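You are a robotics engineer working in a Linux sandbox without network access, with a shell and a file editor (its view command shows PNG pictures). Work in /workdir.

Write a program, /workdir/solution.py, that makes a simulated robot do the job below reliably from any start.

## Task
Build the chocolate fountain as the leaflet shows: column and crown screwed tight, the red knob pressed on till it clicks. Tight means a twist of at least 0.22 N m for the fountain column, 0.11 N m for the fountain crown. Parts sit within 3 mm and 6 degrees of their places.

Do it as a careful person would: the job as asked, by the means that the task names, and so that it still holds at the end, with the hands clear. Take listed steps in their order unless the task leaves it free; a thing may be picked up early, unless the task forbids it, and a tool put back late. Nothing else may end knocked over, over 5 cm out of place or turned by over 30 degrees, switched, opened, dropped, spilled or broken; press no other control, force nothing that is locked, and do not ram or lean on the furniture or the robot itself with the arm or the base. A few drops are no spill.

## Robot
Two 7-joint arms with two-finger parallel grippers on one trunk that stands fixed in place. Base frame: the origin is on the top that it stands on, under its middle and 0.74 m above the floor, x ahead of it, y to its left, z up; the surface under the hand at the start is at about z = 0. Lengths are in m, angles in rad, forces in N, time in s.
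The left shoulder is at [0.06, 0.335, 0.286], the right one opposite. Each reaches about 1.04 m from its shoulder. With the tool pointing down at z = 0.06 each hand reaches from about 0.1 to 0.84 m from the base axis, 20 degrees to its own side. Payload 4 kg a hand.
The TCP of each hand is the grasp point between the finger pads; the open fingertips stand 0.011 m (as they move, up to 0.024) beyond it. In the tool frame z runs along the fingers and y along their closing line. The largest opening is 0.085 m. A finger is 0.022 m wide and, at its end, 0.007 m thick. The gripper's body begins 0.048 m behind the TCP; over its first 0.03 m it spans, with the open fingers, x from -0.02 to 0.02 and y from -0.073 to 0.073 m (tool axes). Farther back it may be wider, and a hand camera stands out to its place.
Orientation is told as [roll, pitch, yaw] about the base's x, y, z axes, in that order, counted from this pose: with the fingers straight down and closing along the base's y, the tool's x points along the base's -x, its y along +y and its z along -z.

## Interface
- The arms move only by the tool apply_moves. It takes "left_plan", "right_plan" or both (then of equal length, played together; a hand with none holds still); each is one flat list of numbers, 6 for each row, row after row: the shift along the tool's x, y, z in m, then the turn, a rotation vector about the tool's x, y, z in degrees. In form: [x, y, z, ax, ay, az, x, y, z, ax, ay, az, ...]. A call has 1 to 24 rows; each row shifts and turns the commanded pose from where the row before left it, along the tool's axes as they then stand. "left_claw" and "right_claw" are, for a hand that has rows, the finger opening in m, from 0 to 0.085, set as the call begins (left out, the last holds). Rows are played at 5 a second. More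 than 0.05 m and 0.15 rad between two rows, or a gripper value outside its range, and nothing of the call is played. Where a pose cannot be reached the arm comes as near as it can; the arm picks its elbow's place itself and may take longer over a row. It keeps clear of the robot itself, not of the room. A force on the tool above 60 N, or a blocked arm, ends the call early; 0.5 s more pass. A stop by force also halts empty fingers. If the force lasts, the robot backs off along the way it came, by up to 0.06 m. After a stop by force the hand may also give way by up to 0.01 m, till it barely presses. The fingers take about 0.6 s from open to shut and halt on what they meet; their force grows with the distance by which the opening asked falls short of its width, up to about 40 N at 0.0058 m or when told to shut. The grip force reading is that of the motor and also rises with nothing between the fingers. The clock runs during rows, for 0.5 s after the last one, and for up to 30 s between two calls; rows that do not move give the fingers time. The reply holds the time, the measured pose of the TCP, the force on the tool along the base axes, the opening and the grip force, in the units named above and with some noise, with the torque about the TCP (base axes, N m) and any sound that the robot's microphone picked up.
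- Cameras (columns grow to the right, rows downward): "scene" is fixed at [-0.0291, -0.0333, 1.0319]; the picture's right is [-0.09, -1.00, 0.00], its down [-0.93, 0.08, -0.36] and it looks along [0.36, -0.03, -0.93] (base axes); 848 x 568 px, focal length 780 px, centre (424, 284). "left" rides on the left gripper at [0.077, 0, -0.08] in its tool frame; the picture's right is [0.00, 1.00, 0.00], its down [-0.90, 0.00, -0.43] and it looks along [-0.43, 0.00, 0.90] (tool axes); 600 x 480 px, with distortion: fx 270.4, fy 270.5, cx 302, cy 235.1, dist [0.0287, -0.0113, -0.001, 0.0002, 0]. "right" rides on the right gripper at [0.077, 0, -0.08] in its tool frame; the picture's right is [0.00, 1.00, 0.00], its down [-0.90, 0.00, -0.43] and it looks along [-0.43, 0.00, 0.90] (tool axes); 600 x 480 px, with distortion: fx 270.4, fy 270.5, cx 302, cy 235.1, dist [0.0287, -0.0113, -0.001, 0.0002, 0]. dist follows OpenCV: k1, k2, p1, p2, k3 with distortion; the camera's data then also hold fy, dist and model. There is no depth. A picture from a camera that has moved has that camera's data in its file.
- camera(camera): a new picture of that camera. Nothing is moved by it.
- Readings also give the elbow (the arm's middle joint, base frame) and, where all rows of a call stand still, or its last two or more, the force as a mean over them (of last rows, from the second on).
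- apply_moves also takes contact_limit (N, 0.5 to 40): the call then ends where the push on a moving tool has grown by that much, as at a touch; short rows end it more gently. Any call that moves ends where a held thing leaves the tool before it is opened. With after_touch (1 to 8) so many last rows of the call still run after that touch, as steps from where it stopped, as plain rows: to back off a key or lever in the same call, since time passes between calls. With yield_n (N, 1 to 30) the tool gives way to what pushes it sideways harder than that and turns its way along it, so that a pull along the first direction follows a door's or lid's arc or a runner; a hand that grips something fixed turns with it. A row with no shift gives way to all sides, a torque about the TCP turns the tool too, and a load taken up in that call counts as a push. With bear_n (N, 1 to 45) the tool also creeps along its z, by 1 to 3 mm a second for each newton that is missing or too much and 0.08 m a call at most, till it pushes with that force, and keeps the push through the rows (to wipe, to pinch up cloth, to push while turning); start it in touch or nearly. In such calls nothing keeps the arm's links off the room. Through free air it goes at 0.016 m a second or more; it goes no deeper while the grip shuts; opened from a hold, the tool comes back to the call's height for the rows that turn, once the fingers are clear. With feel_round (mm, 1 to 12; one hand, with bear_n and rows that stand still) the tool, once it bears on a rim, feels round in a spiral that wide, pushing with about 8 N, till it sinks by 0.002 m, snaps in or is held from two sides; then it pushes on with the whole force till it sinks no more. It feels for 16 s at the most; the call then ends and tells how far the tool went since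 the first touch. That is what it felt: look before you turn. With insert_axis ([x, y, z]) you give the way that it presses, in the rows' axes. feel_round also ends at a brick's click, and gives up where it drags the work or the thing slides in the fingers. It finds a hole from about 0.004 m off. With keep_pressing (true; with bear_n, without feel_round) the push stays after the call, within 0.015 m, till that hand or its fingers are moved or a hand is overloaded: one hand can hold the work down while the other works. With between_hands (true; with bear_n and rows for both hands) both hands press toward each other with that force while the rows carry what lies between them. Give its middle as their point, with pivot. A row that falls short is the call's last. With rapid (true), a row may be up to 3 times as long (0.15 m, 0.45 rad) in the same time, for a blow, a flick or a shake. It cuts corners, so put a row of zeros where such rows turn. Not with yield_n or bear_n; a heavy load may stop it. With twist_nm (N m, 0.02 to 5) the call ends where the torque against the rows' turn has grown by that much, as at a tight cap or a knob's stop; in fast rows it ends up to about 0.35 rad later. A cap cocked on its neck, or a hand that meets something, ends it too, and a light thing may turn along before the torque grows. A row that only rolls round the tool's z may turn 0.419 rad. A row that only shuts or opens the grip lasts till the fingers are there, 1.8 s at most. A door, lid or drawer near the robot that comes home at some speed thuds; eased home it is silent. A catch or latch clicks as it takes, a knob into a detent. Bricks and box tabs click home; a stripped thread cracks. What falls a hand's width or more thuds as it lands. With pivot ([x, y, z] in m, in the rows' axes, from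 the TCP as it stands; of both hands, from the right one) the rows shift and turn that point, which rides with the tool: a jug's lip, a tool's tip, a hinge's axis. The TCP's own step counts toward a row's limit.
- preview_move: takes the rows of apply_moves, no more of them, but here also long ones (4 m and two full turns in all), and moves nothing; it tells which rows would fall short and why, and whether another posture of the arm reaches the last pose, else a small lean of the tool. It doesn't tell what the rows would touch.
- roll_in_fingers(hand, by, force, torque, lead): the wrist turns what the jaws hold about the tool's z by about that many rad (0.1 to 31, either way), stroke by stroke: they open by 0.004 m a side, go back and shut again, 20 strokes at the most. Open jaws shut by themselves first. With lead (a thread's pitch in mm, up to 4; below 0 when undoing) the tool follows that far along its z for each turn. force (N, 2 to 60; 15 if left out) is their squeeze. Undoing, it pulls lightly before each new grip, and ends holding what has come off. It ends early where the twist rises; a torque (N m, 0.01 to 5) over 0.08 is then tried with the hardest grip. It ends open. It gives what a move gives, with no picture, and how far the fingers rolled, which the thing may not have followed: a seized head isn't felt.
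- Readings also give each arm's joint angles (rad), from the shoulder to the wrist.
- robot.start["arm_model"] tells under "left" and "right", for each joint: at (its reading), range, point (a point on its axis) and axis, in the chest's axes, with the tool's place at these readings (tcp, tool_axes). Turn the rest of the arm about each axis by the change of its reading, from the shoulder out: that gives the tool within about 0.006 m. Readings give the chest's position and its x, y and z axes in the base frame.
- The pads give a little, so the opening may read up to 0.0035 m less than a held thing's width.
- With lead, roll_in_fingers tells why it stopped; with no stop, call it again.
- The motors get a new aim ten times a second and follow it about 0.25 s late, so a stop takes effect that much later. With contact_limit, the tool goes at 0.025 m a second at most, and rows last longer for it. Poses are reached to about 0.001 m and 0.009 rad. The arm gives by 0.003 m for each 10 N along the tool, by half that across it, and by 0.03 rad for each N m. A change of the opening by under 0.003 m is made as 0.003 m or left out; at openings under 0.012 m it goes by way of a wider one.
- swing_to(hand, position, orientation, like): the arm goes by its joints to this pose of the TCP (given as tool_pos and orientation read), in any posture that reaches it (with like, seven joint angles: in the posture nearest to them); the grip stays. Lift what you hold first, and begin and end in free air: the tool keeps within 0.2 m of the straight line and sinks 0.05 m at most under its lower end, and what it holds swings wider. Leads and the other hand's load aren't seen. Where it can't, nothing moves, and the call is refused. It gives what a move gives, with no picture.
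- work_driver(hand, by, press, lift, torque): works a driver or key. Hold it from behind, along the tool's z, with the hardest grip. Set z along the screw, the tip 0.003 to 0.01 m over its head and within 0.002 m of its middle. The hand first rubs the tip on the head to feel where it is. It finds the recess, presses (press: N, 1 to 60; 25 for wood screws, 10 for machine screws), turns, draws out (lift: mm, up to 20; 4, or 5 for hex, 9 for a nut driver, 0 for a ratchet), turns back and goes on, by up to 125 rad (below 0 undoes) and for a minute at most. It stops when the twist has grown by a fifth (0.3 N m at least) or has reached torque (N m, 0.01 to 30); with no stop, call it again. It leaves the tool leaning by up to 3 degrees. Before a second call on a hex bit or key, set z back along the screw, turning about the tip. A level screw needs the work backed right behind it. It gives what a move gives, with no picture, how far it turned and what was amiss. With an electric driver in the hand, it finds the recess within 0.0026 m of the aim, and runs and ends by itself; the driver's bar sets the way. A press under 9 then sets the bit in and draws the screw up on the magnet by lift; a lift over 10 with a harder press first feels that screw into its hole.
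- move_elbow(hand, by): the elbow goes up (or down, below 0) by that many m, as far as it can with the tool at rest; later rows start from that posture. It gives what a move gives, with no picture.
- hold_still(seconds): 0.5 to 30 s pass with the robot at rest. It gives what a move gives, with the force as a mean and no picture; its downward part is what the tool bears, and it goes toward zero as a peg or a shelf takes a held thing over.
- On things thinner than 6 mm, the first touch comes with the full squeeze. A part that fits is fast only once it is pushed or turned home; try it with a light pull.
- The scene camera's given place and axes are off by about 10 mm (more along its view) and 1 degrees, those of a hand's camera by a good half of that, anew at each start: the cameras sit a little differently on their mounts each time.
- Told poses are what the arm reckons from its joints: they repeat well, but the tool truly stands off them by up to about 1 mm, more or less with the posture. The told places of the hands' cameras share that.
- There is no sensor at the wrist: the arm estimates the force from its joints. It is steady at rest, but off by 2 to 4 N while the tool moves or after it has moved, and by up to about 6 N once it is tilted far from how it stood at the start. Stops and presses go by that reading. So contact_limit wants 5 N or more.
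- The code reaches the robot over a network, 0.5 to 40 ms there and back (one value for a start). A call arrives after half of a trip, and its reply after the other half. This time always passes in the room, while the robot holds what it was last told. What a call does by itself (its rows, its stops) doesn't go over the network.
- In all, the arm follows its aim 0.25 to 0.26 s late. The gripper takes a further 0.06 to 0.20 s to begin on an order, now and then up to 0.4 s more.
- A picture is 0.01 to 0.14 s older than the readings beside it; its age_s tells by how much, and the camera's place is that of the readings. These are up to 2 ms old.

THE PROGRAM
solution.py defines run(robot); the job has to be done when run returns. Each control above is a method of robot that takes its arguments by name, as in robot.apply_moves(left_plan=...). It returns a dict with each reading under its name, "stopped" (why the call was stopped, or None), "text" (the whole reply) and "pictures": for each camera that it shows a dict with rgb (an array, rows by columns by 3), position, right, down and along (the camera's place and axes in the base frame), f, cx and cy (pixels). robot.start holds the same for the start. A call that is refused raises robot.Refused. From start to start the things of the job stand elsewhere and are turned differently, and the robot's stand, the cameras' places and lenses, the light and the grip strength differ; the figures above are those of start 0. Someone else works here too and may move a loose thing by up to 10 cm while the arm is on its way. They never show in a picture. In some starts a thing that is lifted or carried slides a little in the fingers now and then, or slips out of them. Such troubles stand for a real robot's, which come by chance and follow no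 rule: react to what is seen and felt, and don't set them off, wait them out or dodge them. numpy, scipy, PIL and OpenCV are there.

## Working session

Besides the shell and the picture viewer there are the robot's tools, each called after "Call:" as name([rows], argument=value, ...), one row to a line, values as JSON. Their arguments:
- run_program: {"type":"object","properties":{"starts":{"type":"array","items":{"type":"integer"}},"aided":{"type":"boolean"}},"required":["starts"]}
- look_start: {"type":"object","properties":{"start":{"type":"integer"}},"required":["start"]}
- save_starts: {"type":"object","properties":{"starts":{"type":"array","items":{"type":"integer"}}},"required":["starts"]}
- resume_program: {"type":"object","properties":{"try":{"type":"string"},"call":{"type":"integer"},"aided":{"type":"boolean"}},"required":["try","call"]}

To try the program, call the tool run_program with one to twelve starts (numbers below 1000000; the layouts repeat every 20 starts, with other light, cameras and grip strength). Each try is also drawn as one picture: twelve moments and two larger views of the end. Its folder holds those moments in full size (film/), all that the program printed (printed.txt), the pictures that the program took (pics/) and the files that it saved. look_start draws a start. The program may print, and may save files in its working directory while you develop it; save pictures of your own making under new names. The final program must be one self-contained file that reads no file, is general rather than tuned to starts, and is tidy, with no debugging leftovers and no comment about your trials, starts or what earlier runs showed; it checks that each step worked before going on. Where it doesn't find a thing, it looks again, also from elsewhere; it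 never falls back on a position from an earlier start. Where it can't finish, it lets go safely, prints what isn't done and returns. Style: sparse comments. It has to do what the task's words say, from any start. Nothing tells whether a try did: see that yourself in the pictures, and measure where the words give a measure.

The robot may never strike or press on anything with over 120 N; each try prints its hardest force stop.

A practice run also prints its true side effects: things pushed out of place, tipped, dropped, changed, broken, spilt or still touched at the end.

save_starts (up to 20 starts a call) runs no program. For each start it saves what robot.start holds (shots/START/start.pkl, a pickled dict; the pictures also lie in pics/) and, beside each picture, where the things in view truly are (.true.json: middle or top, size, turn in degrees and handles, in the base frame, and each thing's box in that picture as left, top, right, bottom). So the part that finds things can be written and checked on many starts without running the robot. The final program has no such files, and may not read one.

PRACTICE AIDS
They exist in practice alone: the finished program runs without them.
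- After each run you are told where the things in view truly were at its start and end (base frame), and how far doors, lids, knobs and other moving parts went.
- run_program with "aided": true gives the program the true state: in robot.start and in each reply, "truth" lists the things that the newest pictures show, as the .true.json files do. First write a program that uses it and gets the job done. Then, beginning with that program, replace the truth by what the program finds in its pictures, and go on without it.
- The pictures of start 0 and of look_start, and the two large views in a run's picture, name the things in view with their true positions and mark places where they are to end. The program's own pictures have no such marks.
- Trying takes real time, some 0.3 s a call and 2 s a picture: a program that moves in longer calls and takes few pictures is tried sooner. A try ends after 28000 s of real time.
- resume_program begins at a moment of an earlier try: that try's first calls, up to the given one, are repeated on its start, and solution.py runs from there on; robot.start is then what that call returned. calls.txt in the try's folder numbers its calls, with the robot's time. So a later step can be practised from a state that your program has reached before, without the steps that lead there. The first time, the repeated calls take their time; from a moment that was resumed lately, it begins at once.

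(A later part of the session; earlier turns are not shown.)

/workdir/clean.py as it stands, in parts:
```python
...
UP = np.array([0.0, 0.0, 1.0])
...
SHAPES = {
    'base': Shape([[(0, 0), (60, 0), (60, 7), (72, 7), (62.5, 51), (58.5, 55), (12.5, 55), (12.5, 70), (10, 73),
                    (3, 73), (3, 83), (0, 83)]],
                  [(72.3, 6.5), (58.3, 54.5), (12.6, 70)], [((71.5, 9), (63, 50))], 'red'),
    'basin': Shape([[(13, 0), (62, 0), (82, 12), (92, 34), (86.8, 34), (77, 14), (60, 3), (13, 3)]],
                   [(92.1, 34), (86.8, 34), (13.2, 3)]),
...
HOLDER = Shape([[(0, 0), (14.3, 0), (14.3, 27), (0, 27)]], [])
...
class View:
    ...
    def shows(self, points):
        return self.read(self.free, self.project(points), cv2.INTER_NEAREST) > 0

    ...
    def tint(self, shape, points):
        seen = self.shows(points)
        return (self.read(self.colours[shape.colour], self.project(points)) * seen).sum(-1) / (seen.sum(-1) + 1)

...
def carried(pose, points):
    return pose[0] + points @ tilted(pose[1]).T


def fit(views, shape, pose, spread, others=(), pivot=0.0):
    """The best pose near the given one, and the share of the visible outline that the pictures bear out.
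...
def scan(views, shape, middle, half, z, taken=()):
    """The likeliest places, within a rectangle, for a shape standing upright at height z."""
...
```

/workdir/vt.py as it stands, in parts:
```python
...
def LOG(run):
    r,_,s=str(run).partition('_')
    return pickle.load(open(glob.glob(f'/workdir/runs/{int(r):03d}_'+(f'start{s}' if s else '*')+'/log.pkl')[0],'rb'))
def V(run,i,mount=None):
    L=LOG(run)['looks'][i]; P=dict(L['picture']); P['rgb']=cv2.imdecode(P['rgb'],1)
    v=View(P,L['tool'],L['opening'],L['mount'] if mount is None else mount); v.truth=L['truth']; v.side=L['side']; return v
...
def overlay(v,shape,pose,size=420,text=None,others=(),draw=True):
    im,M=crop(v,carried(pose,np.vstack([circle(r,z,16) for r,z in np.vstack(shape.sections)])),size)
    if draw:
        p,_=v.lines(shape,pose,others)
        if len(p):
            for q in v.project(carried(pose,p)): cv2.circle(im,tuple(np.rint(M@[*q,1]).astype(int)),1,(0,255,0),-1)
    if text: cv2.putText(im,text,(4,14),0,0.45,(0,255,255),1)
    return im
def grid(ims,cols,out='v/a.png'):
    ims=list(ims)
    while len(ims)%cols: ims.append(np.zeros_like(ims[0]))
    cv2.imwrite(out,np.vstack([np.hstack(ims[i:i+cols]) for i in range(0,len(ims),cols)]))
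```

```bash
cd /workdir; sed -n 1,150p runs/020_start6/printed.txt | cut -c1-210 | grep -v "^     fit.*check_on" | sed -n '20,60p;95,150p'
```

```text
     det v[5] circle_base<survey base: 0.59 [0.275  0.04   0.0165] ax[-0.  0.] err [-7.  3. 16.] tilt 0
  #26 63s l swing<swing<travel p[0.3384 0.0431 0.2758] o[ 1.2 -6.1 36.5] F[0.4, 0.3, -0.5] w0.0853 q[ 1.4  0.3  0.6  1.7 -0.1  1.2  1.8] dq 0.07 
  #27 65s l swing<swing<travel p[ 0.3274 -0.0528  0.2401] o[ 0.   0.  60.1] F[0.1, 1.0, -1.4] w0.0853 q[ 0.9  0.4 -0.   1.5  0.   1.2  1.1] dq 0.03 
     det v[6] circle_base<survey base: 0.78 [0.2754 0.0362 0.0149] ax[-0.    -0.001] err [-6.6 -0.8 14.4] tilt 0
  #30 70s l swing<swing<travel p[ 0.3426 -0.075   0.3399] o[ -0.1   0.3 120. ] F[0.1, 1.0, -1.2] w0.0853 q[ 1.   0.4 -0.   1.2  0.   1.5  0.1] dq 0.01 
     det v[7] circle_base<survey base: 0.79 [0.2803 0.0318 0.015 ] ax[ 0.    -0.001] err [-1.6 -5.2 14.5] tilt 0
  #33 74s l swing<swing<travel p[0.3622 0.0318 0.315 ] o[ -4.7  -0.3 148. ] F[1.6, -0.3, -0.5] w0.0853 q[ 1.2  0.3  0.6  1.5 -0.1  1.4 -0.1] dq 0.06 
  #34 76s l swing<swing<travel p[0.355  0.138  0.2973] o[  0.   -0.2 179.9] F[0.6, -0.4, 0.8] w0.0853 q[ 1.5  0.2  1.2  1.8 -0.2  1.3 -0.3] dq 0.07 
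     det v[8] circle_base<survey base: 0.76 [0.2858 0.0319 0.0151] ax[0.001 0.001] err [ 3.9 -5.1 14.6] tilt 0
  #37 82s l swing<swing<travel p[0.3553 0.0525 0.2766] o[  -1.5    4.  -135.9] F[0.3, 1.7, -0.7] w0.0853 q[ 1.2  0.3  0.6  1.6 -0.1  1.3 -1.4] dq 0.00 
  #38 86s l swing<swing<travel p[ 0.3291 -0.0425  0.26  ] o[ -0.1   0.2 -90. ] F[0.6, 0.6, -0.7] w0.0853 q[ 0.9  0.4 -0.   1.5  0.   1.2 -2.5] dq 0.01 
     det v[9] circle_base<survey base: 0.36 [0.2872 0.0429 0.0122] ax[0.    0.001] err [ 5.3  5.9 11.7] tilt 0
     mount 4 [-6.7 -1.5 17.7] [ 0.2   0.4  -0.22] misfit 0.63
     det vall survey<run base: 0.63 [0.2825 0.0371 0.0001] ax[ 0. -0.] err [ 0.5  0.  -0.4] tilt 0
     det vall survey<run basin: 0.49 [0.3652 0.3593 0.0042] ax[ 0.    -0.001] err [ 0.3 -0.7  0.2] tilt 0
     det vall survey<run column: 0.63 [0.4052 0.2095 0.0038] ax[ 0.001 -0.   ] err [ 0.3 -0.5 -0.7] tilt 0
     det vall survey<run auger: 0.55 [0.0692 0.384  0.0069] ax[-0. -0.] err [-225.8  174.    -0.1] tilt 0
     det vall survey<run large tier: 0.75 [ 0.3814 -0.2847  0.004 ] ax[-0.  0.] err [ 0.4 -0.7  0. ] tilt 0
     det vall survey<run middle tier: 0.80 [ 0.2446 -0.1666  0.0043] ax[ 0. -0.] err [-0.4 -0.6  0.3] tilt 0
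     det vall survey<run small tier: 0.73 [ 0.2373 -0.3121  0.0041] ax[-0.  0.] err [ 0.3 -0.1  0.1] tilt 0
     det vall survey<run crown: 0.50 [0.2222 0.4003 0.0031] ax[0. 0.] err [ 0.2  0.3 -1.4] tilt 0
     det vall survey<run knob: 0.67 [0.2222 0.2998 0.0034] ax[-0. -0.] err [ 0.2 -0.2 -1.1] tilt 0
     mount 18 [-1.2  3.   0.2] [-0.34 -0.19 -0.45] misfit 0.36
     mount 23 [-5.4  0.5 17.2] [ 0.44  0.17 -0.4 ] misfit 0.49
== put_on basin cpu 35
  #41 119s l swing<swing<travel p[0.4621 0.1905 0.2432] o[-10.1   2.8 -67.7] F[0.8, -0.5, -0.5] w0.0853 q[ 0.3  0.5  0.   1.5 -0.1  1.4 -2.2] dq 0.05 
  #42 122s l swing<swing<travel p[0.4398 0.4322 0.2347] o[-21.2  -0.2 -44.8] F[0.9, 1.3, 0.0] w0.0853 q[-0.4  0.5  0.   1.5 -0.2  1.5 -1.9] dq 0.02 
     det v[10] locate<check_on base: 0.58 [ 0.2809  0.035  -0.    ] ax[ 0. -0.] err [-1.1 -2.  -0.5] tilt 0
  #45 125s l go<pick<put_on p[0.4392 0.4336 0.0783] o[-21.3  -0.1 -44.9] F[1.1, 2.7, 0.3] w0.0265 q[-0.4  0.7  0.   1.7 -0.2  1.1 -1.9] 
     fit v[11] locate<pick basin: 0.89 [0.3653 0.3594 0.0042] ax[0.    0.001] err [ 0.3 -0.5  0.2] tilt 0
  #48 128s l go<pick<put_on p[0.4301 0.4241 0.0446] o[-21.3  -0.1 -44.9] F[1.0, 1.8, 0.1] w0.0265 q[-0.4  0.8  0.   1.7 -0.2  1.  -1.8] 
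     fit v[12] locate<pick basin: 0.88 [0.3653 0.3598 0.0041] ax[-0.     0.002] err [ 0.3 -0.1  0.1] tilt 0
  #51 131s l grip<pick<put_on p[0.4303 0.4243 0.045 ] o[-21.1  -0.2 -44.9] F[0.3, 1.3, 0.2] w0.0067 q[-0.4  0.8  0.   1.7 -0.2  1.  -1.8] 
  #52 132s l go<pick<put_on p[0.4313 0.4249 0.0799] o[-21.1  -0.1 -44.8] F[0.5, 1.2, -2.9] w0.0067 q[-0.4  0.7  0.   1.7 -0.2  1.1 -1.9] 
  #53 134s l go<rise<pick p[0.4311 0.4249 0.2509] o[-21.2  -0.1 -44.8] F[0.9, 1.4, -1.6] w0.0067 q[-0.4  0.5  0.   1.5 -0.2  1.5 -1.9] 
  #54 136s l swing<swing<travel p[0.4524 0.1713 0.2518] o[-21.2  -0.4 -82.1] F[1.1, 2.1, -3.8] w0.0067 q[ 0.3  0.6  0.   1.3 -0.2  1.6 -2. ] dq 0.01 
  #55 139s l swing<swing<travel p[ 0.2996 -0.0626  0.2509] o[ -21.2   -0.3 -119.8] F[-0.2, 1.8, -2.3] w0.0067 q[ 0.9  0.7  0.   1.2 -0.2  1.7 -2. ] dq 0.01 
     fit v[13] <genexpr><in_hand basin: 0.95 [ 0.2213 -0.0176  0.2106] ax[0.005 0.003] err [-0.6  0.5  0.6] tilt 0
     fit v[13] <genexpr><in_hand basin: 0.96 [ 0.2213 -0.0176  0.2106] ax[0.005 0.003] err [-0.6  0.5  0.6] tilt 0
     fit v[13] locate<put_on base: 0.74 [0.2813 0.0371 0.0001] ax[ 0.001 -0.   ] err [-0.7  0.1 -0.4] tilt 0
     fit v[13] seat<put_on base: 0.75 [ 0.2812  0.0371 -0.0001] ax[0.001 0.   ] err [-0.7  0.1 -0.6] tilt 0
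     fit v[21] seat<put_on stack2: 0.94 [0.2811 0.0369 0.    ] ax[0. 0.] err [-0.9 -0.1 -0.5] tilt 0
  #92 184s l go<settle<line_up p[0.2814 0.0367 0.2364] o[  0.    0.2 105. ] F[-0.1, 0.0, -2.5] w0.0336 q[ 0.6  0.2 -0.3  1.8  0.1  1.1  0.3] 
  #93 186s l lower<insert<put_on p[0.2811 0.0372 0.2156] o[  0.    0.2 105. ] F[-0.7, -0.2, -0.5] w0.0336 q[ 0.6  0.3 -0.3  1.9  0.1  1.   0.3] 
  #94 188s l lower<insert<put_on p[0.2819 0.0378 0.2088] o[  0.1   0.2 105.1] F[0.0, 0.3, 1.0] w0.0336 q[ 0.6  0.3 -0.3  1.9  0.1  1.   0.3] >> ['stopped in row 7 (left hand): the force on the tool changed by a
  #95 189s l lower<insert<put_on p[0.2819 0.0378 0.2088] o[  0.1   0.2 105.1] F[0.1, 0.3, 0.9] w0.0336 q[ 0.6  0.3 -0.3  1.9  0.1  1.   0.3] >> ['stopped in row 3 (left hand): the force on the tool changed by a
     fit v[22] <genexpr><in_hand column: 0.71 [0.2815 0.0381 0.0634] ax[-0. -0.] err [-0.5  1.1 -1.1] tilt 0
     fit v[22] <genexpr><in_hand column: 0.71 [0.2815 0.0381 0.0635] ax[-0.001  0.001] err [-0.5  1.1 -1. ] tilt 0
     fit v[22] seat<insert stack2: 0.92 [ 0.2811  0.0367 -0.0001] ax[0. 0.] err [-0.9 -0.3 -0.6] tilt 0
  #98 192s l grip<let_go<put_on p[0.281  0.0377 0.2087] o[  0.1   0.2 105.1] F[-0.2, 0.0, 0.5] w0.0601 q[ 0.6  0.3 -0.3  1.9  0.1  1.   0.3] 
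  #99 193s l go<let_go<put_on p[0.2817 0.0376 0.2522] o[  0.    0.3 105.1] F[0.6, 0.1, -1.7] w0.0601 q[ 0.6  0.2 -0.3  1.8  0.1  1.1  0.3] 
     fit v[23] on_fountain<sits column: 0.75 [0.2819 0.0374 0.0636] ax[-0.001  0.001] err [-0.2  0.5 -0.9] tilt 0
== screw column cpu 41
  #102 202s l swing<swing<travel p[0.28   0.0361 0.2576] o[   0.    0. -105.] F[1.1, -1.1, -0.5] w0.0601 q[ 0.9  0.2  0.   1.8  0.   1.1 -2.2] dq 0.01 
     fit v[24] locate<come_over stack3: 0.80 [ 0.2813  0.0364 -0.0002] ax[0.004 0.   ] err [-0.5 -0.5 -0.7] tilt 0
     fit v[24] on_fountain<top_of column: 0.74 [0.2819 0.0364 0.0631] ax[ 0.001 -0.001] err [ 0.  -0.7 -1.4] tilt 0
  #105 204s l go<settle<screw p[0.2822 0.036  0.2578] o[   0.     0.  -105.1] F[0.8, -1.1, -0.5] w0.0601 q[ 0.9  0.2  0.   1.8 -0.   1.1 -2.2] 
  #106 207s l go<screw<run p[0.282  0.0357 0.2095] o[   0.     0.1 -105.1] F[1.6, -1.0, 0.2] w0.0601 q[ 0.9  0.3  0.   1.9 -0.   1.  -2.2] 
  #107 217s l screw<run<run p[0.2831 0.037  0.2075] o[ 0.   0.1 25.7] F[-0.1, 1.5, 0.9] w0.0508 q[ 0.3  0.4 -0.8  1.9  0.3  1.   1.5] >> ['fingers rolled: 3.997', 'strokes: 2']
  #108 221s l screw<run<run p[0.2827 0.0369 0.2075] o[   0.1    0.  -122.8] F[-0.2, 1.6, 0.6] w0.0601 q[ 1.7  0.4  1.1  1.9 -0.4  1.1 -1.5] 
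  #109 222s l go<settle<screw p[0.2823 0.036  0.208 ] o[  -0.3   -0.2 -105.1] F[0.9, 1.1, 0.2] w0.0601 q[ 1.8  0.4  1.2  1.9 -0.4  1.1 -1.7] 
  #110 232s l screw<run<run p[0.2826 0.037  0.2061] o[-0.2 -0.1 25.3] F[1.2, 0.8, -0.1] w0.0508 q[ 0.7  0.3 -0.3  1.9  0.1  1.   1.7] >> ['fingers rolled: 3.997', 'strokes: 2']
  #111 236s l screw<run<run p[0.2832 0.0379 0.2064] o[   0.1   -0.1 -110.6] F[-1.3, 0.6, 0.2] w0.0596 q[ 1.9  0.6  1.5  1.9 -0.6  1.2 -1.4] 
  #112 237s l go<settle<screw p[0.2817 0.0358 0.2054] o[   0.     0.1 -105.4] F[0.0, 1.3, 0.7] w0.0596 q[ 1.9  0.6  1.5  1.9 -0.7  1.2 -1.5] 
  #113 247s l screw<run<run p[0.2831 0.0373 0.2034] o[ 0.   0.1 25.4] F[1.2, 0.4, -0.5] w0.0508 q[ 0.8  0.3 -0.2  1.9  0.1  1.   1.7] >> ['fingers rolled: 3.997', 'strokes: 2']
  #114 251s l screw<run<run p[0.2834 0.0372 0.2032] o[  -0.2   -0.1 -107.3] F[0.7, 0.3, -0.4] w0.0601 q[ 1.9  0.6  1.5  1.9 -0.7  1.2 -1.4] 
  #115 252s l go<settle<screw p[0.2824 0.0362 0.2037] o[   0.3    0.1 -105.3] F[0.9, 0.4, -1.1] w0.0601 q[ 1.9  0.7  1.5  1.9 -0.7  1.3 -1.4] 
  #116 266s l screw<run<run p[0.2814 0.0364 0.2036] o[  -0.1    0.3 -121.6] F[0.0, 0.9, -1.2] w0.0508 q[ 1.9  0.6  1.4  1.9 -0.6  1.2 -1.2] >> ['fingers rolled: 0.559', 'strokes: 2', 'stopped: the twist at the 
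  #117 267s l grip<screw<run p[0.2814 0.0364 0.2036] o[  -0.1    0.3 -121.6] F[-0.1, 0.9, -1.3] w0.0601 q[ 1.9  0.6  1.4  1.9 -0.6  1.2 -1.2] 
  #118 268s l go<screw<run p[0.283  0.0358 0.2581] o[   0.     0.3 -121.6] F[0.8, 1.5, -0.4] w0.0601 q[ 1.9  0.5  1.5  1.8 -0.5  1.3 -1.3] 
     fit v[25] on_fountain<top_of column: 0.71 [0.2814 0.0369 0.0568] ax[ 0.001 -0.002] err [-0.5 -0.3 -1.7] tilt 0
== put_on auger cpu 41
While trying to put on the auger: there is no way to take the auger.
== put_on auger cpu 42
While trying to put on the auger: there is no way to take the auger.
== put_on auger cpu 42
While trying to put on the auger: there is no way to take the auger.
== put_on auger cpu 42
While trying to put on the auger: there is no way to take the auger.
== put_on auger cpu 42
While trying to put on the auger: there is no way to take the auger.
== put_on auger cpu 42
While trying to put on the auger: there is no way to take the auger.
== put_on auger cpu 43
While trying to put on the auger: there is no way to take the auger.
Stopped: could not put on the auger. Not done: put on the auger, put on the large tier, put on the middle tier, put on the small tier, put on the crown, screw the crown tight, put on the knob, press the knob ho
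  #121 274s l swing<swing<park p[0.3077 0.1688 0.3311] o[  -0.5  -16.4 -152.5] F[2.3, 0.1, -1.6] w0.0601 q[ 1.   0.1  0.7  1.7 -0.3  1.6 -0.7] dq 0.03 
```

```bash
cd /workdir; cat vt.py; cat a1.py; cat a9.py; cat ev.py
```

```text
import pickle,functools,time,sys,glob
from copy import copy
exec('\n'.join(open(f'/workdir/src/{f}.py').read() for f in ('a_head','b_shape','c_vision')))
np.set_printoptions(precision=4,suppress=True,linewidth=200)
LONG={'base':'fountain base','basin':'fountain basin','column':'fountain column','auger':'fountain auger','large tier':'large fountain tier','middle tier':'middle fountain tier','small tier':'small fountain tier','crown':'fountain crown','knob':'auger knob'}
@functools.lru_cache(3)
def LOG(run):
    r,_,s=str(run).partition('_')
    return pickle.load(open(glob.glob(f'/workdir/runs/{int(r):03d}_'+(f'start{s}' if s else '*')+'/log.pkl')[0],'rb'))
def V(run,i,mount=None):
    L=LOG(run)['looks'][i]; P=dict(L['picture']); P['rgb']=cv2.imdecode(P['rgb'],1)
    v=View(P,L['tool'],L['opening'],L['mount'] if mount is None else mount); v.truth=L['truth']; v.side=L['side']; return v
def shape_of(name,built):
    return Shape.stack([(SHAPES[p],z) for p,z in built.items()]) if name.startswith('stack') else SHAPES[name]
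def crop(v,pts,size=420,pad=1.15):
    u=v.project(pts); lo,hi=u.min(0),u.max(0); m=(lo+hi)/2; half=min(max(hi-lo)/2*pad+4,300); s=size/(2*half)
    M=np.array([[s,0,size/2-s*m[0]],[0,s,size/2-s*m[1]]])
    return cv2.warpAffine((255*(v.image[...,::-1]/255.)**0.75).astype('u1'),M,(size,size),flags=cv2.INTER_CUBIC),M
def overlay(v,shape,pose,size=420,text=None,others=(),draw=True):
    im,M=crop(v,carried(pose,np.vstack([circle(r,z,16) for r,z in np.vstack(shape.sections)])),size)
    if draw:
        p,_=v.lines(shape,pose,others)
        if len(p):
            for q in v.project(carried(pose,p)): cv2.circle(im,tuple(np.rint(M@[*q,1]).astype(int)),1,(0,255,0),-1)
    if text: cv2.putText(im,text,(4,14),0,0.45,(0,255,255),1)
    return im
def grid(ims,cols,out='v/a.png'):
    ims=list(ims)
    while len(ims)%cols: ims.append(np.zeros_like(ims[0]))
    cv2.imwrite(out,np.vstack([np.hstack(ims[i:i+cols]) for i in range(0,len(ims),cols)]))
from vt import *
import sys
run=sys.argv[1]; ims=[]
for i in map(int,sys.argv[2:]):
    v=V(run,i); im=cv2.resize(v.image[...,::-1].astype('u1'),(600,480)); cv2.putText(im,str(i),(4,16),0,0.6,(0,255,255),2); ims.append(im)
grid(ims,3)
from vt import *
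import sys
ims=[]
for a in sys.argv[1:]:
    run,i,who,n=a.split(':'); i=int(i)
    for f in LOG(run)['fits']:
        if f['views']==[i] and f['who'].startswith(who) and f['name'].startswith(n) and f['pose'] is not None:
            v=V(run,i,f['mount'][0]); oth=[(SHAPES.get(m,HOLDER),p) for m,p in f['others']]; sh=shape_of(f['name'],f['built'])
            ims.append(overlay(v,sh,f['pose'],600,a+' %.2f'%f['score'],oth)); break
grid(ims,3)
from vt import *
import sys,collections
R=collections.defaultdict(list)
only=sys.argv[2] if len(sys.argv)>2 else ''
for run in sys.argv[1].split(','):
    L=LOG(run); cache={}
    for f in L['fits']:
        if f['kind']!='fit' or len(f['views'])!=1 or only not in f['name']+f['who']: continue
        i=f['views'][0]
        if i not in cache: cache={i:V(run,i,f['mount'][0])}
        v=cache[i]; n=f['name']; sh=shape_of(n,f['built'])
        t=v.truth.get(LONG.get(n,'fountain base'))
        if not t or t['tilt']>10: continue
        h=SHAPES.get(n,SHAPES['base']).height
        oth=[(SHAPES.get(m,HOLDER),p) for m,p in f['others']]
        sp,piv=f['extra']; st=f['start']; who=f['who'].split('<')[0]
        if np.linalg.norm(st[0]+st[1]*h/2-t['centre'])>0.01: continue
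        if who=='locate':
            sp=(0.003,0.0004,0.002)
            if st[0][2]<0.02: st=(flat(st[0])+UP*{'auger':.007}.get(n,.004 if n in PARTS else 0),UP)
        if who=='in_hand': sp=(0.001,0.002,0.02)
        p,s=fit([v],sh,st,sp,oth,piv)
        e=lambda p:(p[0]+p[1]*h/2-t['centre'])*1000
        R[who,n[:5] if n.startswith('stack') else n].append(np.r_[f['score'],np.hypot(*e(f['pose'])[:2]),e(f['pose'])[2],np.hypot(*f['pose'][1][:2]),s,np.hypot(*e(p)[:2]),e(p)[2],np.hypot(*p[1][:2])])
for k in sorted(R):
    a=np.array(R[k]); out='%-12s %-12s n%3d'%(*k,len(a))
    for o in (0,4): out+=' | score min %.2f med %.2f xy rms %.1f max %.1f z mean %.1f max %.1f tilt max %.3f'%(a[:,o].min(),np.median(a[:,o]),np.sqrt((a[:,o+1]**2).mean()),a[:,o+1].max(),a[:,o+2].mean(),np.abs(a[:,o+2]).max(),a[:,o+3].max())
    print(out)
```

```bash
cd /workdir; python3 a1.py 20_6 0 3 5 6 7 8; grep -h "det vall" runs/0{19,20}*/printed.txt | awk '{print}' | grep auger | cut -c1-140
```

```text
     det vall survey<run auger: 0.56 [0.3263 0.1145 0.0065] ax[-0.    -0.001] err [ 0.3 -0.5 -0.5] tilt 0
     det vall survey<run auger: 0.60 [0.2945 0.1595 0.006 ] ax[0.001 0.001] err [-0.4 -0.5 -1. ] tilt 0
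     det vall survey<run auger: 0.53 [0.2952 0.1602 0.0061] ax[ 0. -0.] err [ 0.2  0.2 -0.9] tilt 0
     det vall survey<run auger: 0.51 [0.2899 0.2115 0.0066] ax[-0.    -0.001] err [ 2.9  0.4 -0.4] tilt 0
     det vall survey<run auger: 0.47 [0.3443 0.1103 0.006 ] ax[0. 0.] err [-0.6  0.3 -1. ] tilt 0
     det vall survey<run auger: 0.51 [0.3444 0.0604 0.0067] ax[0. 0.] err [-0.5  0.4 -0.3] tilt 0
     det vall survey<run auger: 0.60 [0.3294 0.0165 0.0062] ax[-0.    -0.001] err [-0.6  0.4 -0.8] tilt 0
     det vall survey<run auger: 0.58 [0.2952 0.1603 0.006 ] ax[0. 0.] err [ 0.2  0.3 -1. ] tilt 0
     det vall survey<run auger: 0.52 [0.2888 0.1675 0.0063] ax[0.001 0.001] err [ 0.9  0.6 -0.7] tilt 0
     det vall survey<run auger: 0.58 [0.2906 0.1251 0.0064] ax[-0. -0.] err [ 0.6  0.1 -0.6] tilt 0
     det vall survey<run auger: 0.58 [0.295  0.2104 0.0067] ax[ 0.001 -0.001] err [ 0.1  0.3 -0.3] tilt 0
     det vall survey<run auger: 0.46 [0.345  0.1103 0.0057] ax[-0.001 -0.   ] err [-0.1  0.2 -1.3] tilt 0
     det vall survey<run auger: 0.58 [0.3448 0.1099 0.0066] ax[0. 0.] err [-0.2 -0.1 -0.4] tilt 0
     det vall survey<run auger: 0.56 [0.3442 0.1102 0.0063] ax[-0.     0.001] err [-0.8  0.2 -0.7] tilt 0
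     det vall survey<run auger: 0.55 [0.0692 0.384  0.0069] ax[-0. -0.] err [-225.8  174.    -0.1] tilt 0
     det vall survey<run auger: 0.56 [0.2952 0.1599 0.0055] ax[0.001 0.   ] err [ 0.2 -0.1 -1.5] tilt 0
     det vall survey<run auger: 0.53 [0.2659 0.0723 0.0061] ax[ 0. -0.] err [ 0.9 -0.7 -0.9] tilt 0
     det vall survey<run auger: 0.56 [0.3388 0.1216 0.0062] ax[-0.001 -0.   ] err [-0.3 -0.4 -0.8] tilt 0
```

View /workdir/v/a.png

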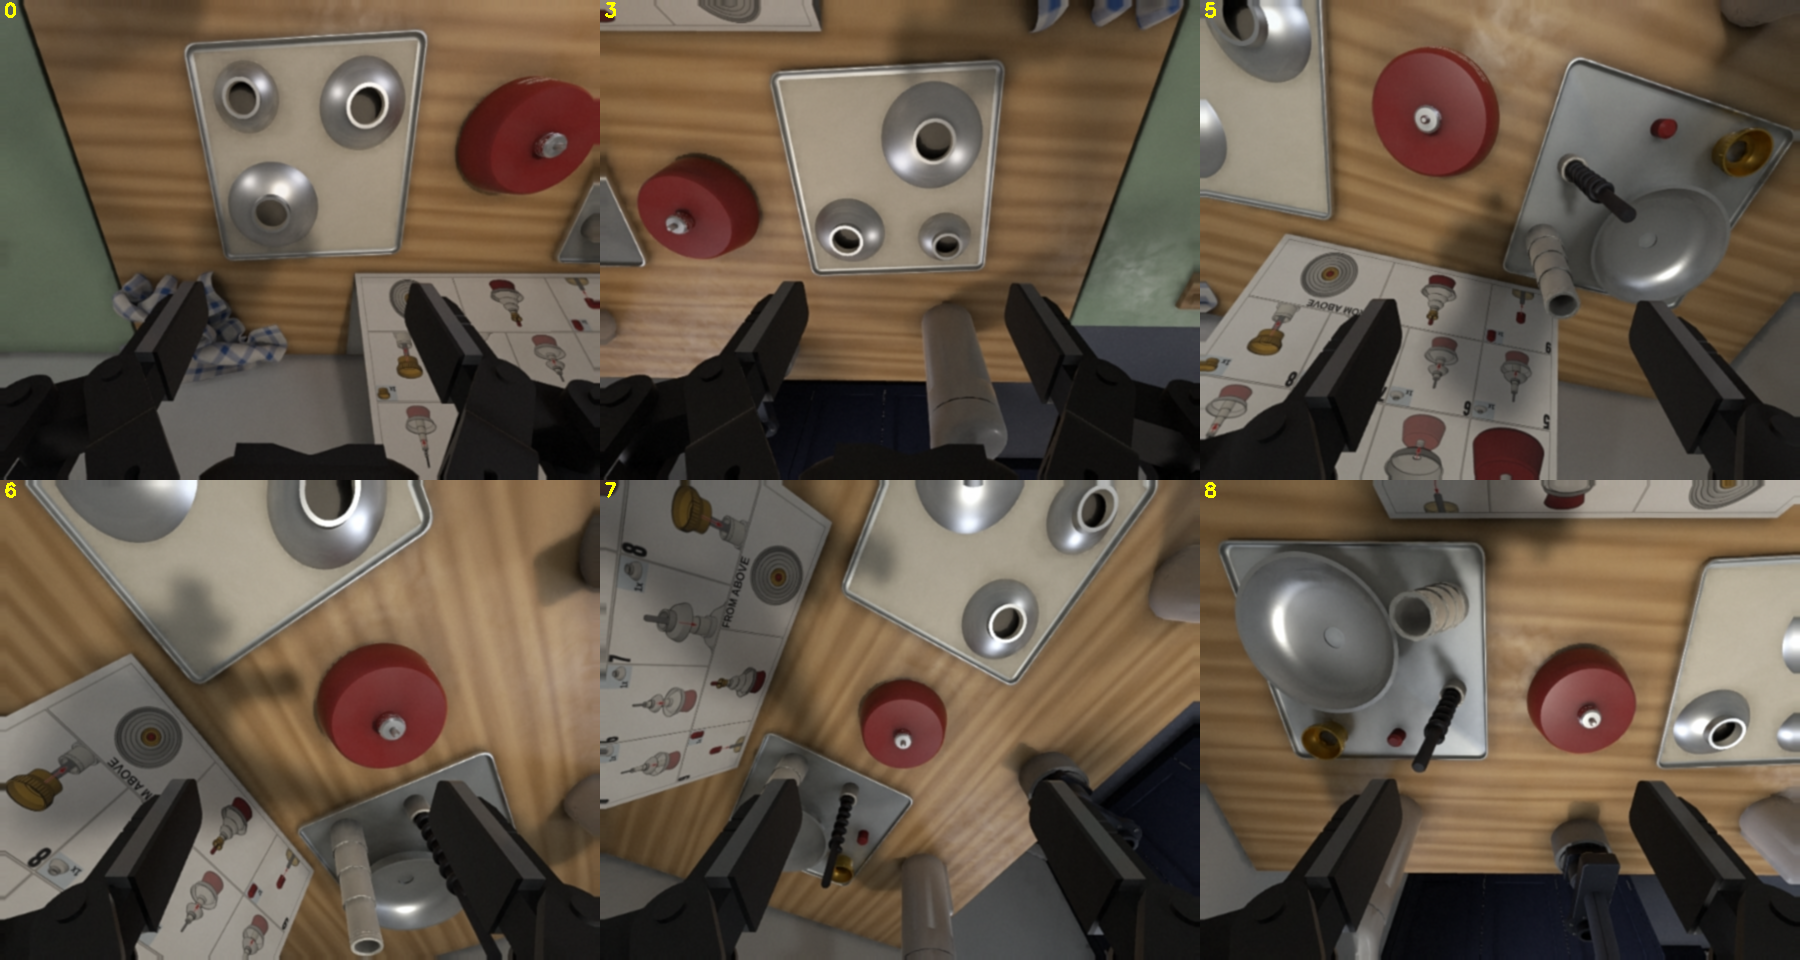

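```bash
cd /workdir; cat > t12.py <<'E'
from vt import *
run=sys.argv[1]; name=sys.argv[2]
L=LOG(run)
f=[f for f in L['fits'] if f['kind']=='det' and len(f['views'])>2 and f['name']==name][0]
views=[V(run,i,m) for i,m in zip(f['views'],f['mount'])]
oth=[(SHAPES.get(m,HOLDER),p) for m,p in f['others']]; sh=SHAPES[name]; half,z,doubt=f['extra']; ims=[]
for foot in scan(views,sh,f['start'],half,z,oth):
    near=[v for v in views if v.shows(foot+sh.inside).mean()>0.6]
    pose,score=fit(near,sh,(foot,UP),(0.0025,0.0005,0.002),oth)
    print(foot,[views.index(v) for v in near],'%.2f'%score,[round(float(v.tint(sh,carried(pose,sh.inside))),2) for v in near],[round(fit([v],sh,pose,(.002,.001,.002),oth)[1],2) for v in near])
    ims+= [overlay(v,sh,pose,300,'%d'%views.index(v),oth) for v in near[:3]]
grid(ims,5)
E
python3 t12.py 20_6 auger
```

```text
[0.294 0.211 0.007] [4, 5, 7, 8] 0.50 [0.83, 0.95, 0.92, 0.96] [0.39, 0.68, 0.63, 0.67]
[0.069 0.385 0.007] [7] 0.55 [0.91] [0.54]
[0.105 0.328 0.007] [7] 0.37 [0.93] [0.38]
[ 0.09  -0.356  0.007] [3] 0.36 [0.72] [0.37]
```

View /workdir/v/a.png

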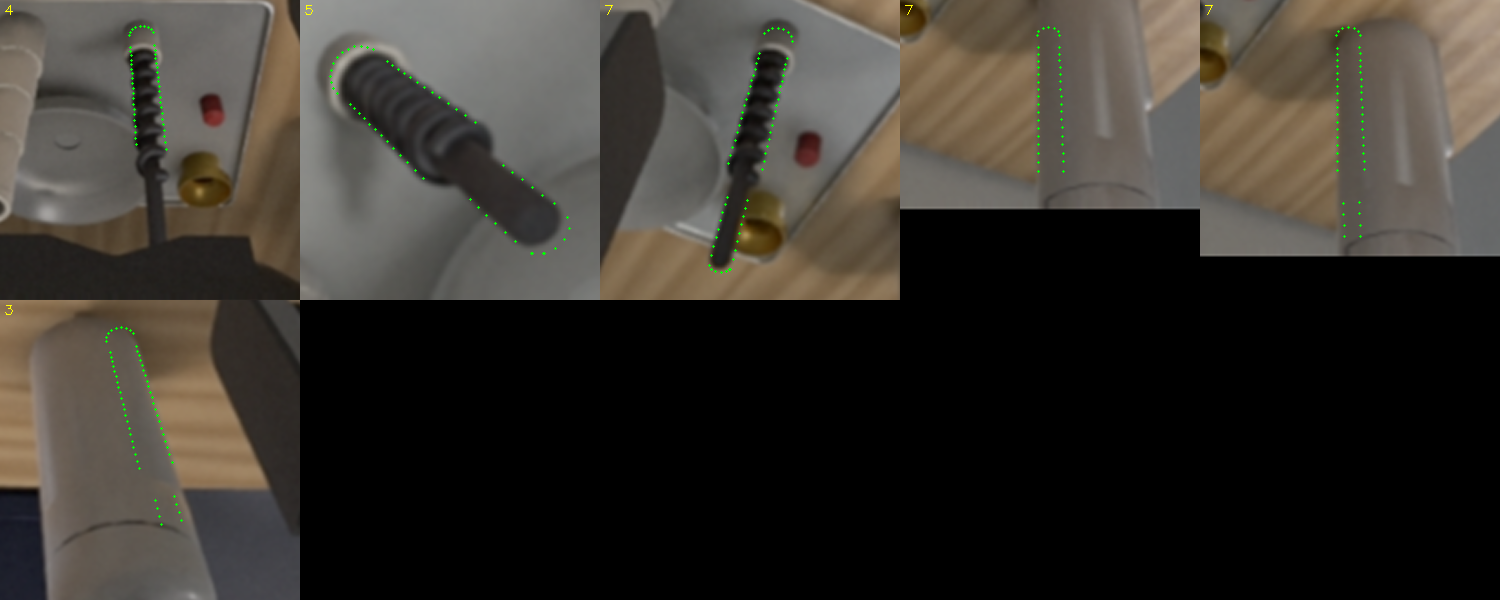

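```bash
cd /workdir; sed -n '86,108p;238,256p' runs/020_start7/printed.txt | cut -c1-250; grep -l "slipped\|left the tool" runs/*/printed.txt
```

```text
     fit v[18] locate<pick column: 0.72 [0.4045 0.1596 0.0033] ax[ 0.001 -0.   ] err [-0.5 -0.5 -1.2] tilt 0
  #78 163s l go<pick<put_on p[0.4038 0.1595 0.148 ] o[  -0.1   -0.1 -165.2] F[1.0, -0.2, 2.1] w0.0603 q[ 0.4  0.4 -0.   2.   0.   0.8 -0.7] 
     fit v[19] locate<pick column: 0.70 [0.4043 0.1596 0.0034] ax[ 0.    -0.001] err [-0.7 -0.5 -1.1] tilt 0
  #81 166s l grip<pick<put_on p[0.4038 0.1595 0.1484] o[   0.     0.  -165.2] F[1.0, 0.1, 2.2] w0.0336 q[ 0.4  0.4 -0.   2.   0.   0.8 -0.7] 
  #82 168s l go<pick<put_on p[0.4039 0.1593 0.1833] o[   0.     0.  -165.2] F[0.2, 0.1, -1.5] w0.0336 q[ 0.4  0.3 -0.   1.9  0.   0.9 -0.7] 
  #83 169s l go<rise<pick p[0.4039 0.1591 0.3034] o[   0.    -0.1 -165.2] F[-0.5, 0.4, 0.5] w0.0000 q[ 0.4  0.2 -0.   1.7  0.   1.3 -0.7] >> ['stopped in row 4 (left hand): the held thing left the tool; the commanded pose is now the measured one']
While trying to put on the column: the column slipped from the fingers.
== put_on column cpu 35
  #84 172s l swing<swing<travel p[ 0.2988 -0.032   0.2575] o[  0.   -0.1 120. ] F[0.8, 0.9, 1.5] w0.0000 q[ 1.   0.3 -0.   1.6  0.   1.2  0. ] dq 0.04 
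  #85 174s l grip<come_over<put_on p[ 0.2988 -0.0319  0.2576] o[  0.   0. 120.] F[1.0, 0.8, 1.5] w0.0603 q[ 1.   0.3 -0.   1.6  0.   1.2  0. ] 
     fit v[20] locate<come_over stack2: 0.87 [ 0.3001 -0.0315  0.0002] ax[0. 0.] err [-0.9 -0.5 -0.3] tilt 0
     fit v[20] on_fountain<sits column: 0.15 [ 0.2999 -0.0319  0.065 ] ax[-0.  0.] err [-110.1 -187.8   60.5] tilt 0
  #88 179s l swing<swing<travel p[0.4033 0.1402 0.3002] o[ 0.3 -0.1 90.2] F[0.2, -3.2, -0.3] w0.0603 q[ 0.5  0.2 -0.   1.6  0.   1.3  1.1] dq 0.02 
     det v[21] search<put_on column: 0.67 [0.4101 0.1557 0.0039] ax[-0.001 -0.001] err [ 0.1 -0.3 -0.6] tilt 0
  #91 186s l swing<swing<travel p[0.4268 0.1543 0.2997] o[  0.   -0.2 179.9] F[-1.4, -2.2, 1.0] w0.0603 q[ 0.5  0.3  0.   1.6 -0.   1.3 -0.4] dq 0.03 
     det v[22] search<put_on column: 0.75 [0.4101 0.1557 0.004 ] ax[-0. -0.] err [ 0.1 -0.3 -0.5] tilt 0
  #94 190s l swing<swing<travel p[0.4093 0.1544 0.2342] o[  0.   -0.3 179.8] F[0.5, 0.1, 2.0] w0.0603 q[ 0.5  0.3  0.   1.8 -0.   1.1 -0.4] dq 0.02 
     fit v[23] locate<check_on auger: 0.76 [0.2951 0.1598 0.0055] ax[ 0.001 -0.001] err [ 0.2 -0.3 -1.5] tilt 0
     fit v[23] locate<check_on middle tier: 0.72 [ 0.2386 -0.2166  0.0036] ax[ 0. -0.] err [-0.4 -0.6 -0.4] tilt 0
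     fit v[23] locate<check_on column: 0.77 [0.4099 0.1556 0.004 ] ax[ 0.    -0.001] err [-0.  -0.5 -0.5] tilt 0
  #97 192s l go<pick<put_on p[0.4099 0.1559 0.192 ] o[  0.   -0.3 179.8] F[-0.9, -1.6, 1.7] w0.0603 q[ 0.5  0.3  0.   1.9 -0.   1.  -0.4] 
     fit v[24] locate<pick column: 0.74 [0.4102 0.1559 0.004 ] ax[ 0.001 -0.   ] err [ 0.2 -0.1 -0.5] tilt 0
  #100 196s l go<pick<put_on p[0.4106 0.1559 0.1486] o[  0.   -0.2 179.8] F[0.4, -0.9, 2.5] w0.0603 q[ 0.5  0.4  0.   1.9 -0.   0.8 -0.4] 
  #217 423s r go<pick<put_on p[ 0.247  -0.2193  0.0444] o[  0.1  65.  -29.9] F[-1.5, 0.2, -0.3] w0.0800 q[-0.5  1.3 -0.7  1.9  0.1  1.2  2.4] 
     fit v[48] locate<pick middle tier: 0.88 [ 0.239  -0.215   0.0037] ax[0.    0.001] err [ 0.   1.  -0.3] tilt 0
  #220 426s r grip<pick<put_on p[ 0.2471 -0.2192  0.0444] o[  0.2  65.  -29.9] F[-1.5, -0.4, 0.0] w0.0473 q[-0.5  1.3 -0.7  1.9  0.1  1.2  2.4] 
  #221 427s r go<pick<put_on p[ 0.2468 -0.2195  0.0792] o[  0.2  64.9 -29.8] F[-1.6, 0.4, -2.2] w0.0473 q[-0.6  1.2 -0.7  1.9  0.1  1.2  2.4] 
  #222 429s r go<rise<pick p[ 0.2468 -0.2196  0.1873] o[ -0.3  64.9 -30.4] F[-1.3, 1.2, -0.9] w0.0000 q[-0.6  1.  -0.9  1.9 -0.1  1.4  2.3] >> ['stopped in row 4 (right hand): the held thing left the tool; the commanded pose is now the measured one']
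While trying to put on the middle tier: the middle tier slipped from the fingers.
  #223 430s r grip<back_off<run p[ 0.2466 -0.2197  0.1877] o[ -0.3  65.  -30.4] F[-1.1, 0.7, -0.7] w0.0299 q[-0.6  1.  -0.9  1.9 -0.1  1.4  2.3] 
  #224 431s r back_off<run<run p[ 0.2779 -0.2378  0.204 ] o[ -0.2  64.9 -30.4] F[-2.6, 0.3, -1.6] w0.0299 q[-0.6  1.  -0.9  1.8 -0.1  1.6  2.3] 
  #225 432s r go<rise<back_off p[ 0.2787 -0.2376  0.2985] o[ -0.2  64.7 -30.4] F[-1.8, 0.4, -2.3] w0.0299 q[-0.7  0.8 -0.9  1.7 -0.2  1.7  2.3] 
== put_on middle tier cpu 50
  #226 436s r swing<swing<travel p[ 0.2999 -0.1823  0.4001] o[-19.5   8.3 -72.9] F[0.0, 0.7, -1.5] w0.0299 q[-0.   0.2 -0.5  1.4 -0.1  1.8  1.4] dq 0.03 
  #227 439s r swing<swing<travel p[ 0.2986 -0.0313  0.298 ] o[  0.   -0.1 -75. ] F[-0.2, 0.3, -0.3] w0.0299 q[ 0.9  0.2 -0.   1.7  0.   1.3  0.9] dq 0.04 
  #228 440s r grip<come_over<put_on p[ 0.2986 -0.0314  0.298 ] o[  0.   -0.1 -75. ] F[-0.1, 0.2, -0.2] w0.0800 q[ 0.9  0.2 -0.   1.7  0.   1.3  0.9] 
     fit v[49] locate<come_over stack5: 0.80 [ 0.2997 -0.0303 -0.    ] ax[0.004 0.001] err [-1.1  0.8 -0.5] tilt 0
     fit v[49] on_fountain<sits middle tier: 0.43 [ 0.3005 -0.0281  0.1165] ax[-0.021  0.001] err [ 62.1 186.9 112.5] tilt 0
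  #231 444s r swing<swing<travel p[ 0.2776 -0.2186  0.3001] o[  0.1   0.  -90. ] F[-1.0, 0.9, -1.2] w0.0800 q[ 0.5 -0.1  0.   2.   0.   1.3  1.1] dq 0.01 
     det v[50] search<put_on middle tier: 0.91 [ 0.2376 -0.2148  0.0038] ax[0. 0.] err [-0.4  0.2 -0.2] tilt 0
  #234 451s r swing<swing<travel p[ 0.2543 -0.214   0.2995] o[  0.    0.1 179.9] F[-0.2, 0.5, -1.6] w0.0800 q[ 0.5 -0.2 -0.   2.  -0.   1.3 -0.5] dq 0.04 
     det v[51] search<put_on middle tier: 0.89 [ 0.2377 -0.2148  0.0039] ax[-0. -0.] err [-0.3  0.2 -0.1] tilt 0
runs/012_start0/printed.txt
runs/019_start2/printed.txt
runs/020_start7/printed.txt
```

```bash
cd /workdir; cat > t13.py <<'E'
from vt import *
for run in sys.argv[1:]:
    L=LOG(run); out=[]; views=None
    for f in L['fits']:
        if f['kind']=='det' and len(f['views'])>2 and f['pose'] is not None:
            if views is None: views=[V(run,i,m) for i,m in zip(f['views'],f['mount'])]
            sh=SHAPES[f['name']]
            near=[v for v in views if v.shows(f['pose'][0]+sh.inside).mean()>0.6]
            full=[v for v in views if v.shows(f['pose'][0]+sh.inside).mean()>0.8]
            oth=[(SHAPES.get(m,HOLDER),p) for m,p in f['others']]
            ok=sum(fit([v],sh,f['pose'],(.002,.001,.002),oth)[1]>.44 for v in full)
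            out.append('%s %.2f %d/%d/%d'%(f['name'][:5],f['score'],ok,len(full),len(near)))
    print(run,' | '.join(out),flush=True)
E
python3 t13.py 19_1 19_2 19_3 19_4 19_5 19_11 20_7 20_8 20_9 20_10 20_12 20_13 20_14 20_15 20_16 20_17 20_18 20_6
```

```text
19_1 base 0.55 10/10/10 | basin 0.52 3/4/4 | colum 0.50 6/6/7 | auger 0.56 6/6/6 | large 0.51 4/4/4 | middl 0.70 6/6/7 | small 0.66 4/4/4 | crown 0.55 4/4/4 | knob 0.66 5/5/5
19_2 base 0.48 10/10/10 | basin 0.51 2/3/4 | colum 0.63 4/4/4 | auger 0.53 5/5/5 | large 0.62 4/4/5 | middl 0.62 7/7/7 | small 0.68 4/4/4 | crown 0.49 4/4/4 | knob 0.64 4/4/4
19_3 base 0.49 10/10/10 | basin 0.42 2/3/3 | colum 0.45 3/3/4 | auger 0.51 4/4/4 | large 0.77 4/4/5 | middl 0.73 8/8/10 | small 0.70 7/7/7 | crown 0.41 3/3/4 | knob 0.48 4/4/4
19_4 base 0.49 10/10/10 | basin 0.47 4/4/4 | colum 0.45 6/6/7 | auger 0.47 6/6/7 | large 0.58 4/4/4 | middl 0.60 5/5/5 | small 0.65 3/3/3 | crown 0.40 4/4/4 | knob 0.50 5/5/5
19_5 base 0.45 10/10/10 | basin 0.63 4/4/5 | colum 0.50 8/8/9 | auger 0.51 8/8/9 | large 0.72 2/2/2 | middl 0.66 4/4/5 | small 0.72 3/3/3 | crown 0.58 4/4/4 | knob 0.67 6/6/6
19_11 base 0.55 10/10/10 | basin 0.45 2/3/4 | colum 0.61 4/4/5 | auger 0.60 5/5/5 | large 0.64 4/4/4 | middl 0.69 7/7/7 | small 0.72 4/4/4 | crown 0.45 4/4/4 | knob 0.60 4/4/4
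20_7 base 0.65 10/10/10 | basin 0.72 2/2/2 | colum 0.65 4/4/4 | auger 0.56 4/4/5 | large 0.76 4/4/4 | middl 0.82 7/7/7 | small 0.84 4/4/4 | crown 0.57 3/3/3 | knob 0.69 5/5/5
20_8 base 0.73 10/10/10 | basin 0.69 3/3/5 | colum 0.64 8/8/9 | auger 0.53 6/6/7 | large 0.74 3/3/3 | middl 0.81 5/5/5 | small 0.68 3/3/3 | crown 0.52 4/4/4 | knob 0.68 7/7/7
20_9 base 0.55 10/10/10 | basin 0.61 3/3/4 | colum 0.56 6/6/7 | auger 0.56 6/6/6 | large 0.59 3/3/4 | middl 0.64 5/5/5 | small 0.65 4/4/4 | crown 0.62 3/3/3 | knob 0.61 5/5/5
20_10 base 0.71 10/10/10 | basin 0.74 5/5/7 | colum 0.70 10/10/10 | auger 0.60 10/10/10 | large 0.78 2/2/2 | middl 0.77 4/4/4 | small 0.73 3/3/3 | crown 0.63 5/5/5 | knob 0.79 9/9/9
20_12 base 0.72 10/10/10 | basin 0.63 2/3/4 | colum 0.66 4/4/5 | auger 0.58 5/5/5 | large 0.78 4/4/4 | middl 0.83 7/7/8 | small 0.78 4/4/5 | crown 0.57 4/4/4 | knob 0.67 5/5/5
20_13 base 0.58 10/10/10 | basin 0.57 3/3/4 | colum 0.61 4/4/4 | auger 0.52 5/5/5 | large 0.77 4/4/4 | middl 0.76 7/7/7 | small 0.78 4/4/4 | crown 0.52 3/3/3 | knob 0.66 4/4/4
20_14 base 0.67 10/10/10 | basin 0.66 3/3/4 | colum 0.60 7/7/8 | auger 0.58 5/5/5 | large 0.74 4/4/4 | middl 0.77 5/5/6 | small 0.73 3/3/3 | crown 0.66 4/4/4 | knob 0.68 6/6/6
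20_15 base 0.72 10/10/10 | basin 0.64 2/2/4 | colum 0.63 4/4/4 | auger 0.58 3/3/4 | large 0.79 5/5/5 | middl 0.77 10/10/10 | small 0.72 5/5/5 | crown 0.56 3/3/3 | knob 0.61 4/4/4
20_16 base 0.56 10/10/10 | basin 0.67 4/4/4 | colum 0.50 6/6/7 | auger 0.46 7/7/7 | large 0.67 2/2/2 | middl 0.74 5/5/5 | small 0.71 4/4/4 | crown 0.53 3/3/4 | knob 0.53 5/5/5
20_17 base 0.66 10/10/10 | basin 0.65 4/4/4 | colum 0.59 6/6/7 | auger 0.58 6/6/7 | large 0.71 4/4/4 | middl 0.77 6/6/7 | small 0.78 4/4/4 | crown 0.62 4/4/4 | knob 0.72 5/5/5
20_18 base 0.64 10/10/10 | basin 0.59 3/3/4 | colum 0.61 7/7/7 | auger 0.56 6/6/6 | large 0.72 3/3/4 | middl 0.73 6/6/7 | small 0.79 3/3/3 | crown 0.54 4/4/4 | knob 0.58 5/5/5
20_6 base 0.63 10/10/10 | basin 0.49 2/3/3 | colum 0.63 4/4/4 | auger 0.55 1/1/1 | large 0.75 4/4/5 | middl 0.80 8/8/8 | small 0.73 5/5/5 | crown 0.50 2/3/3 | knob 0.67 4/4/4
```

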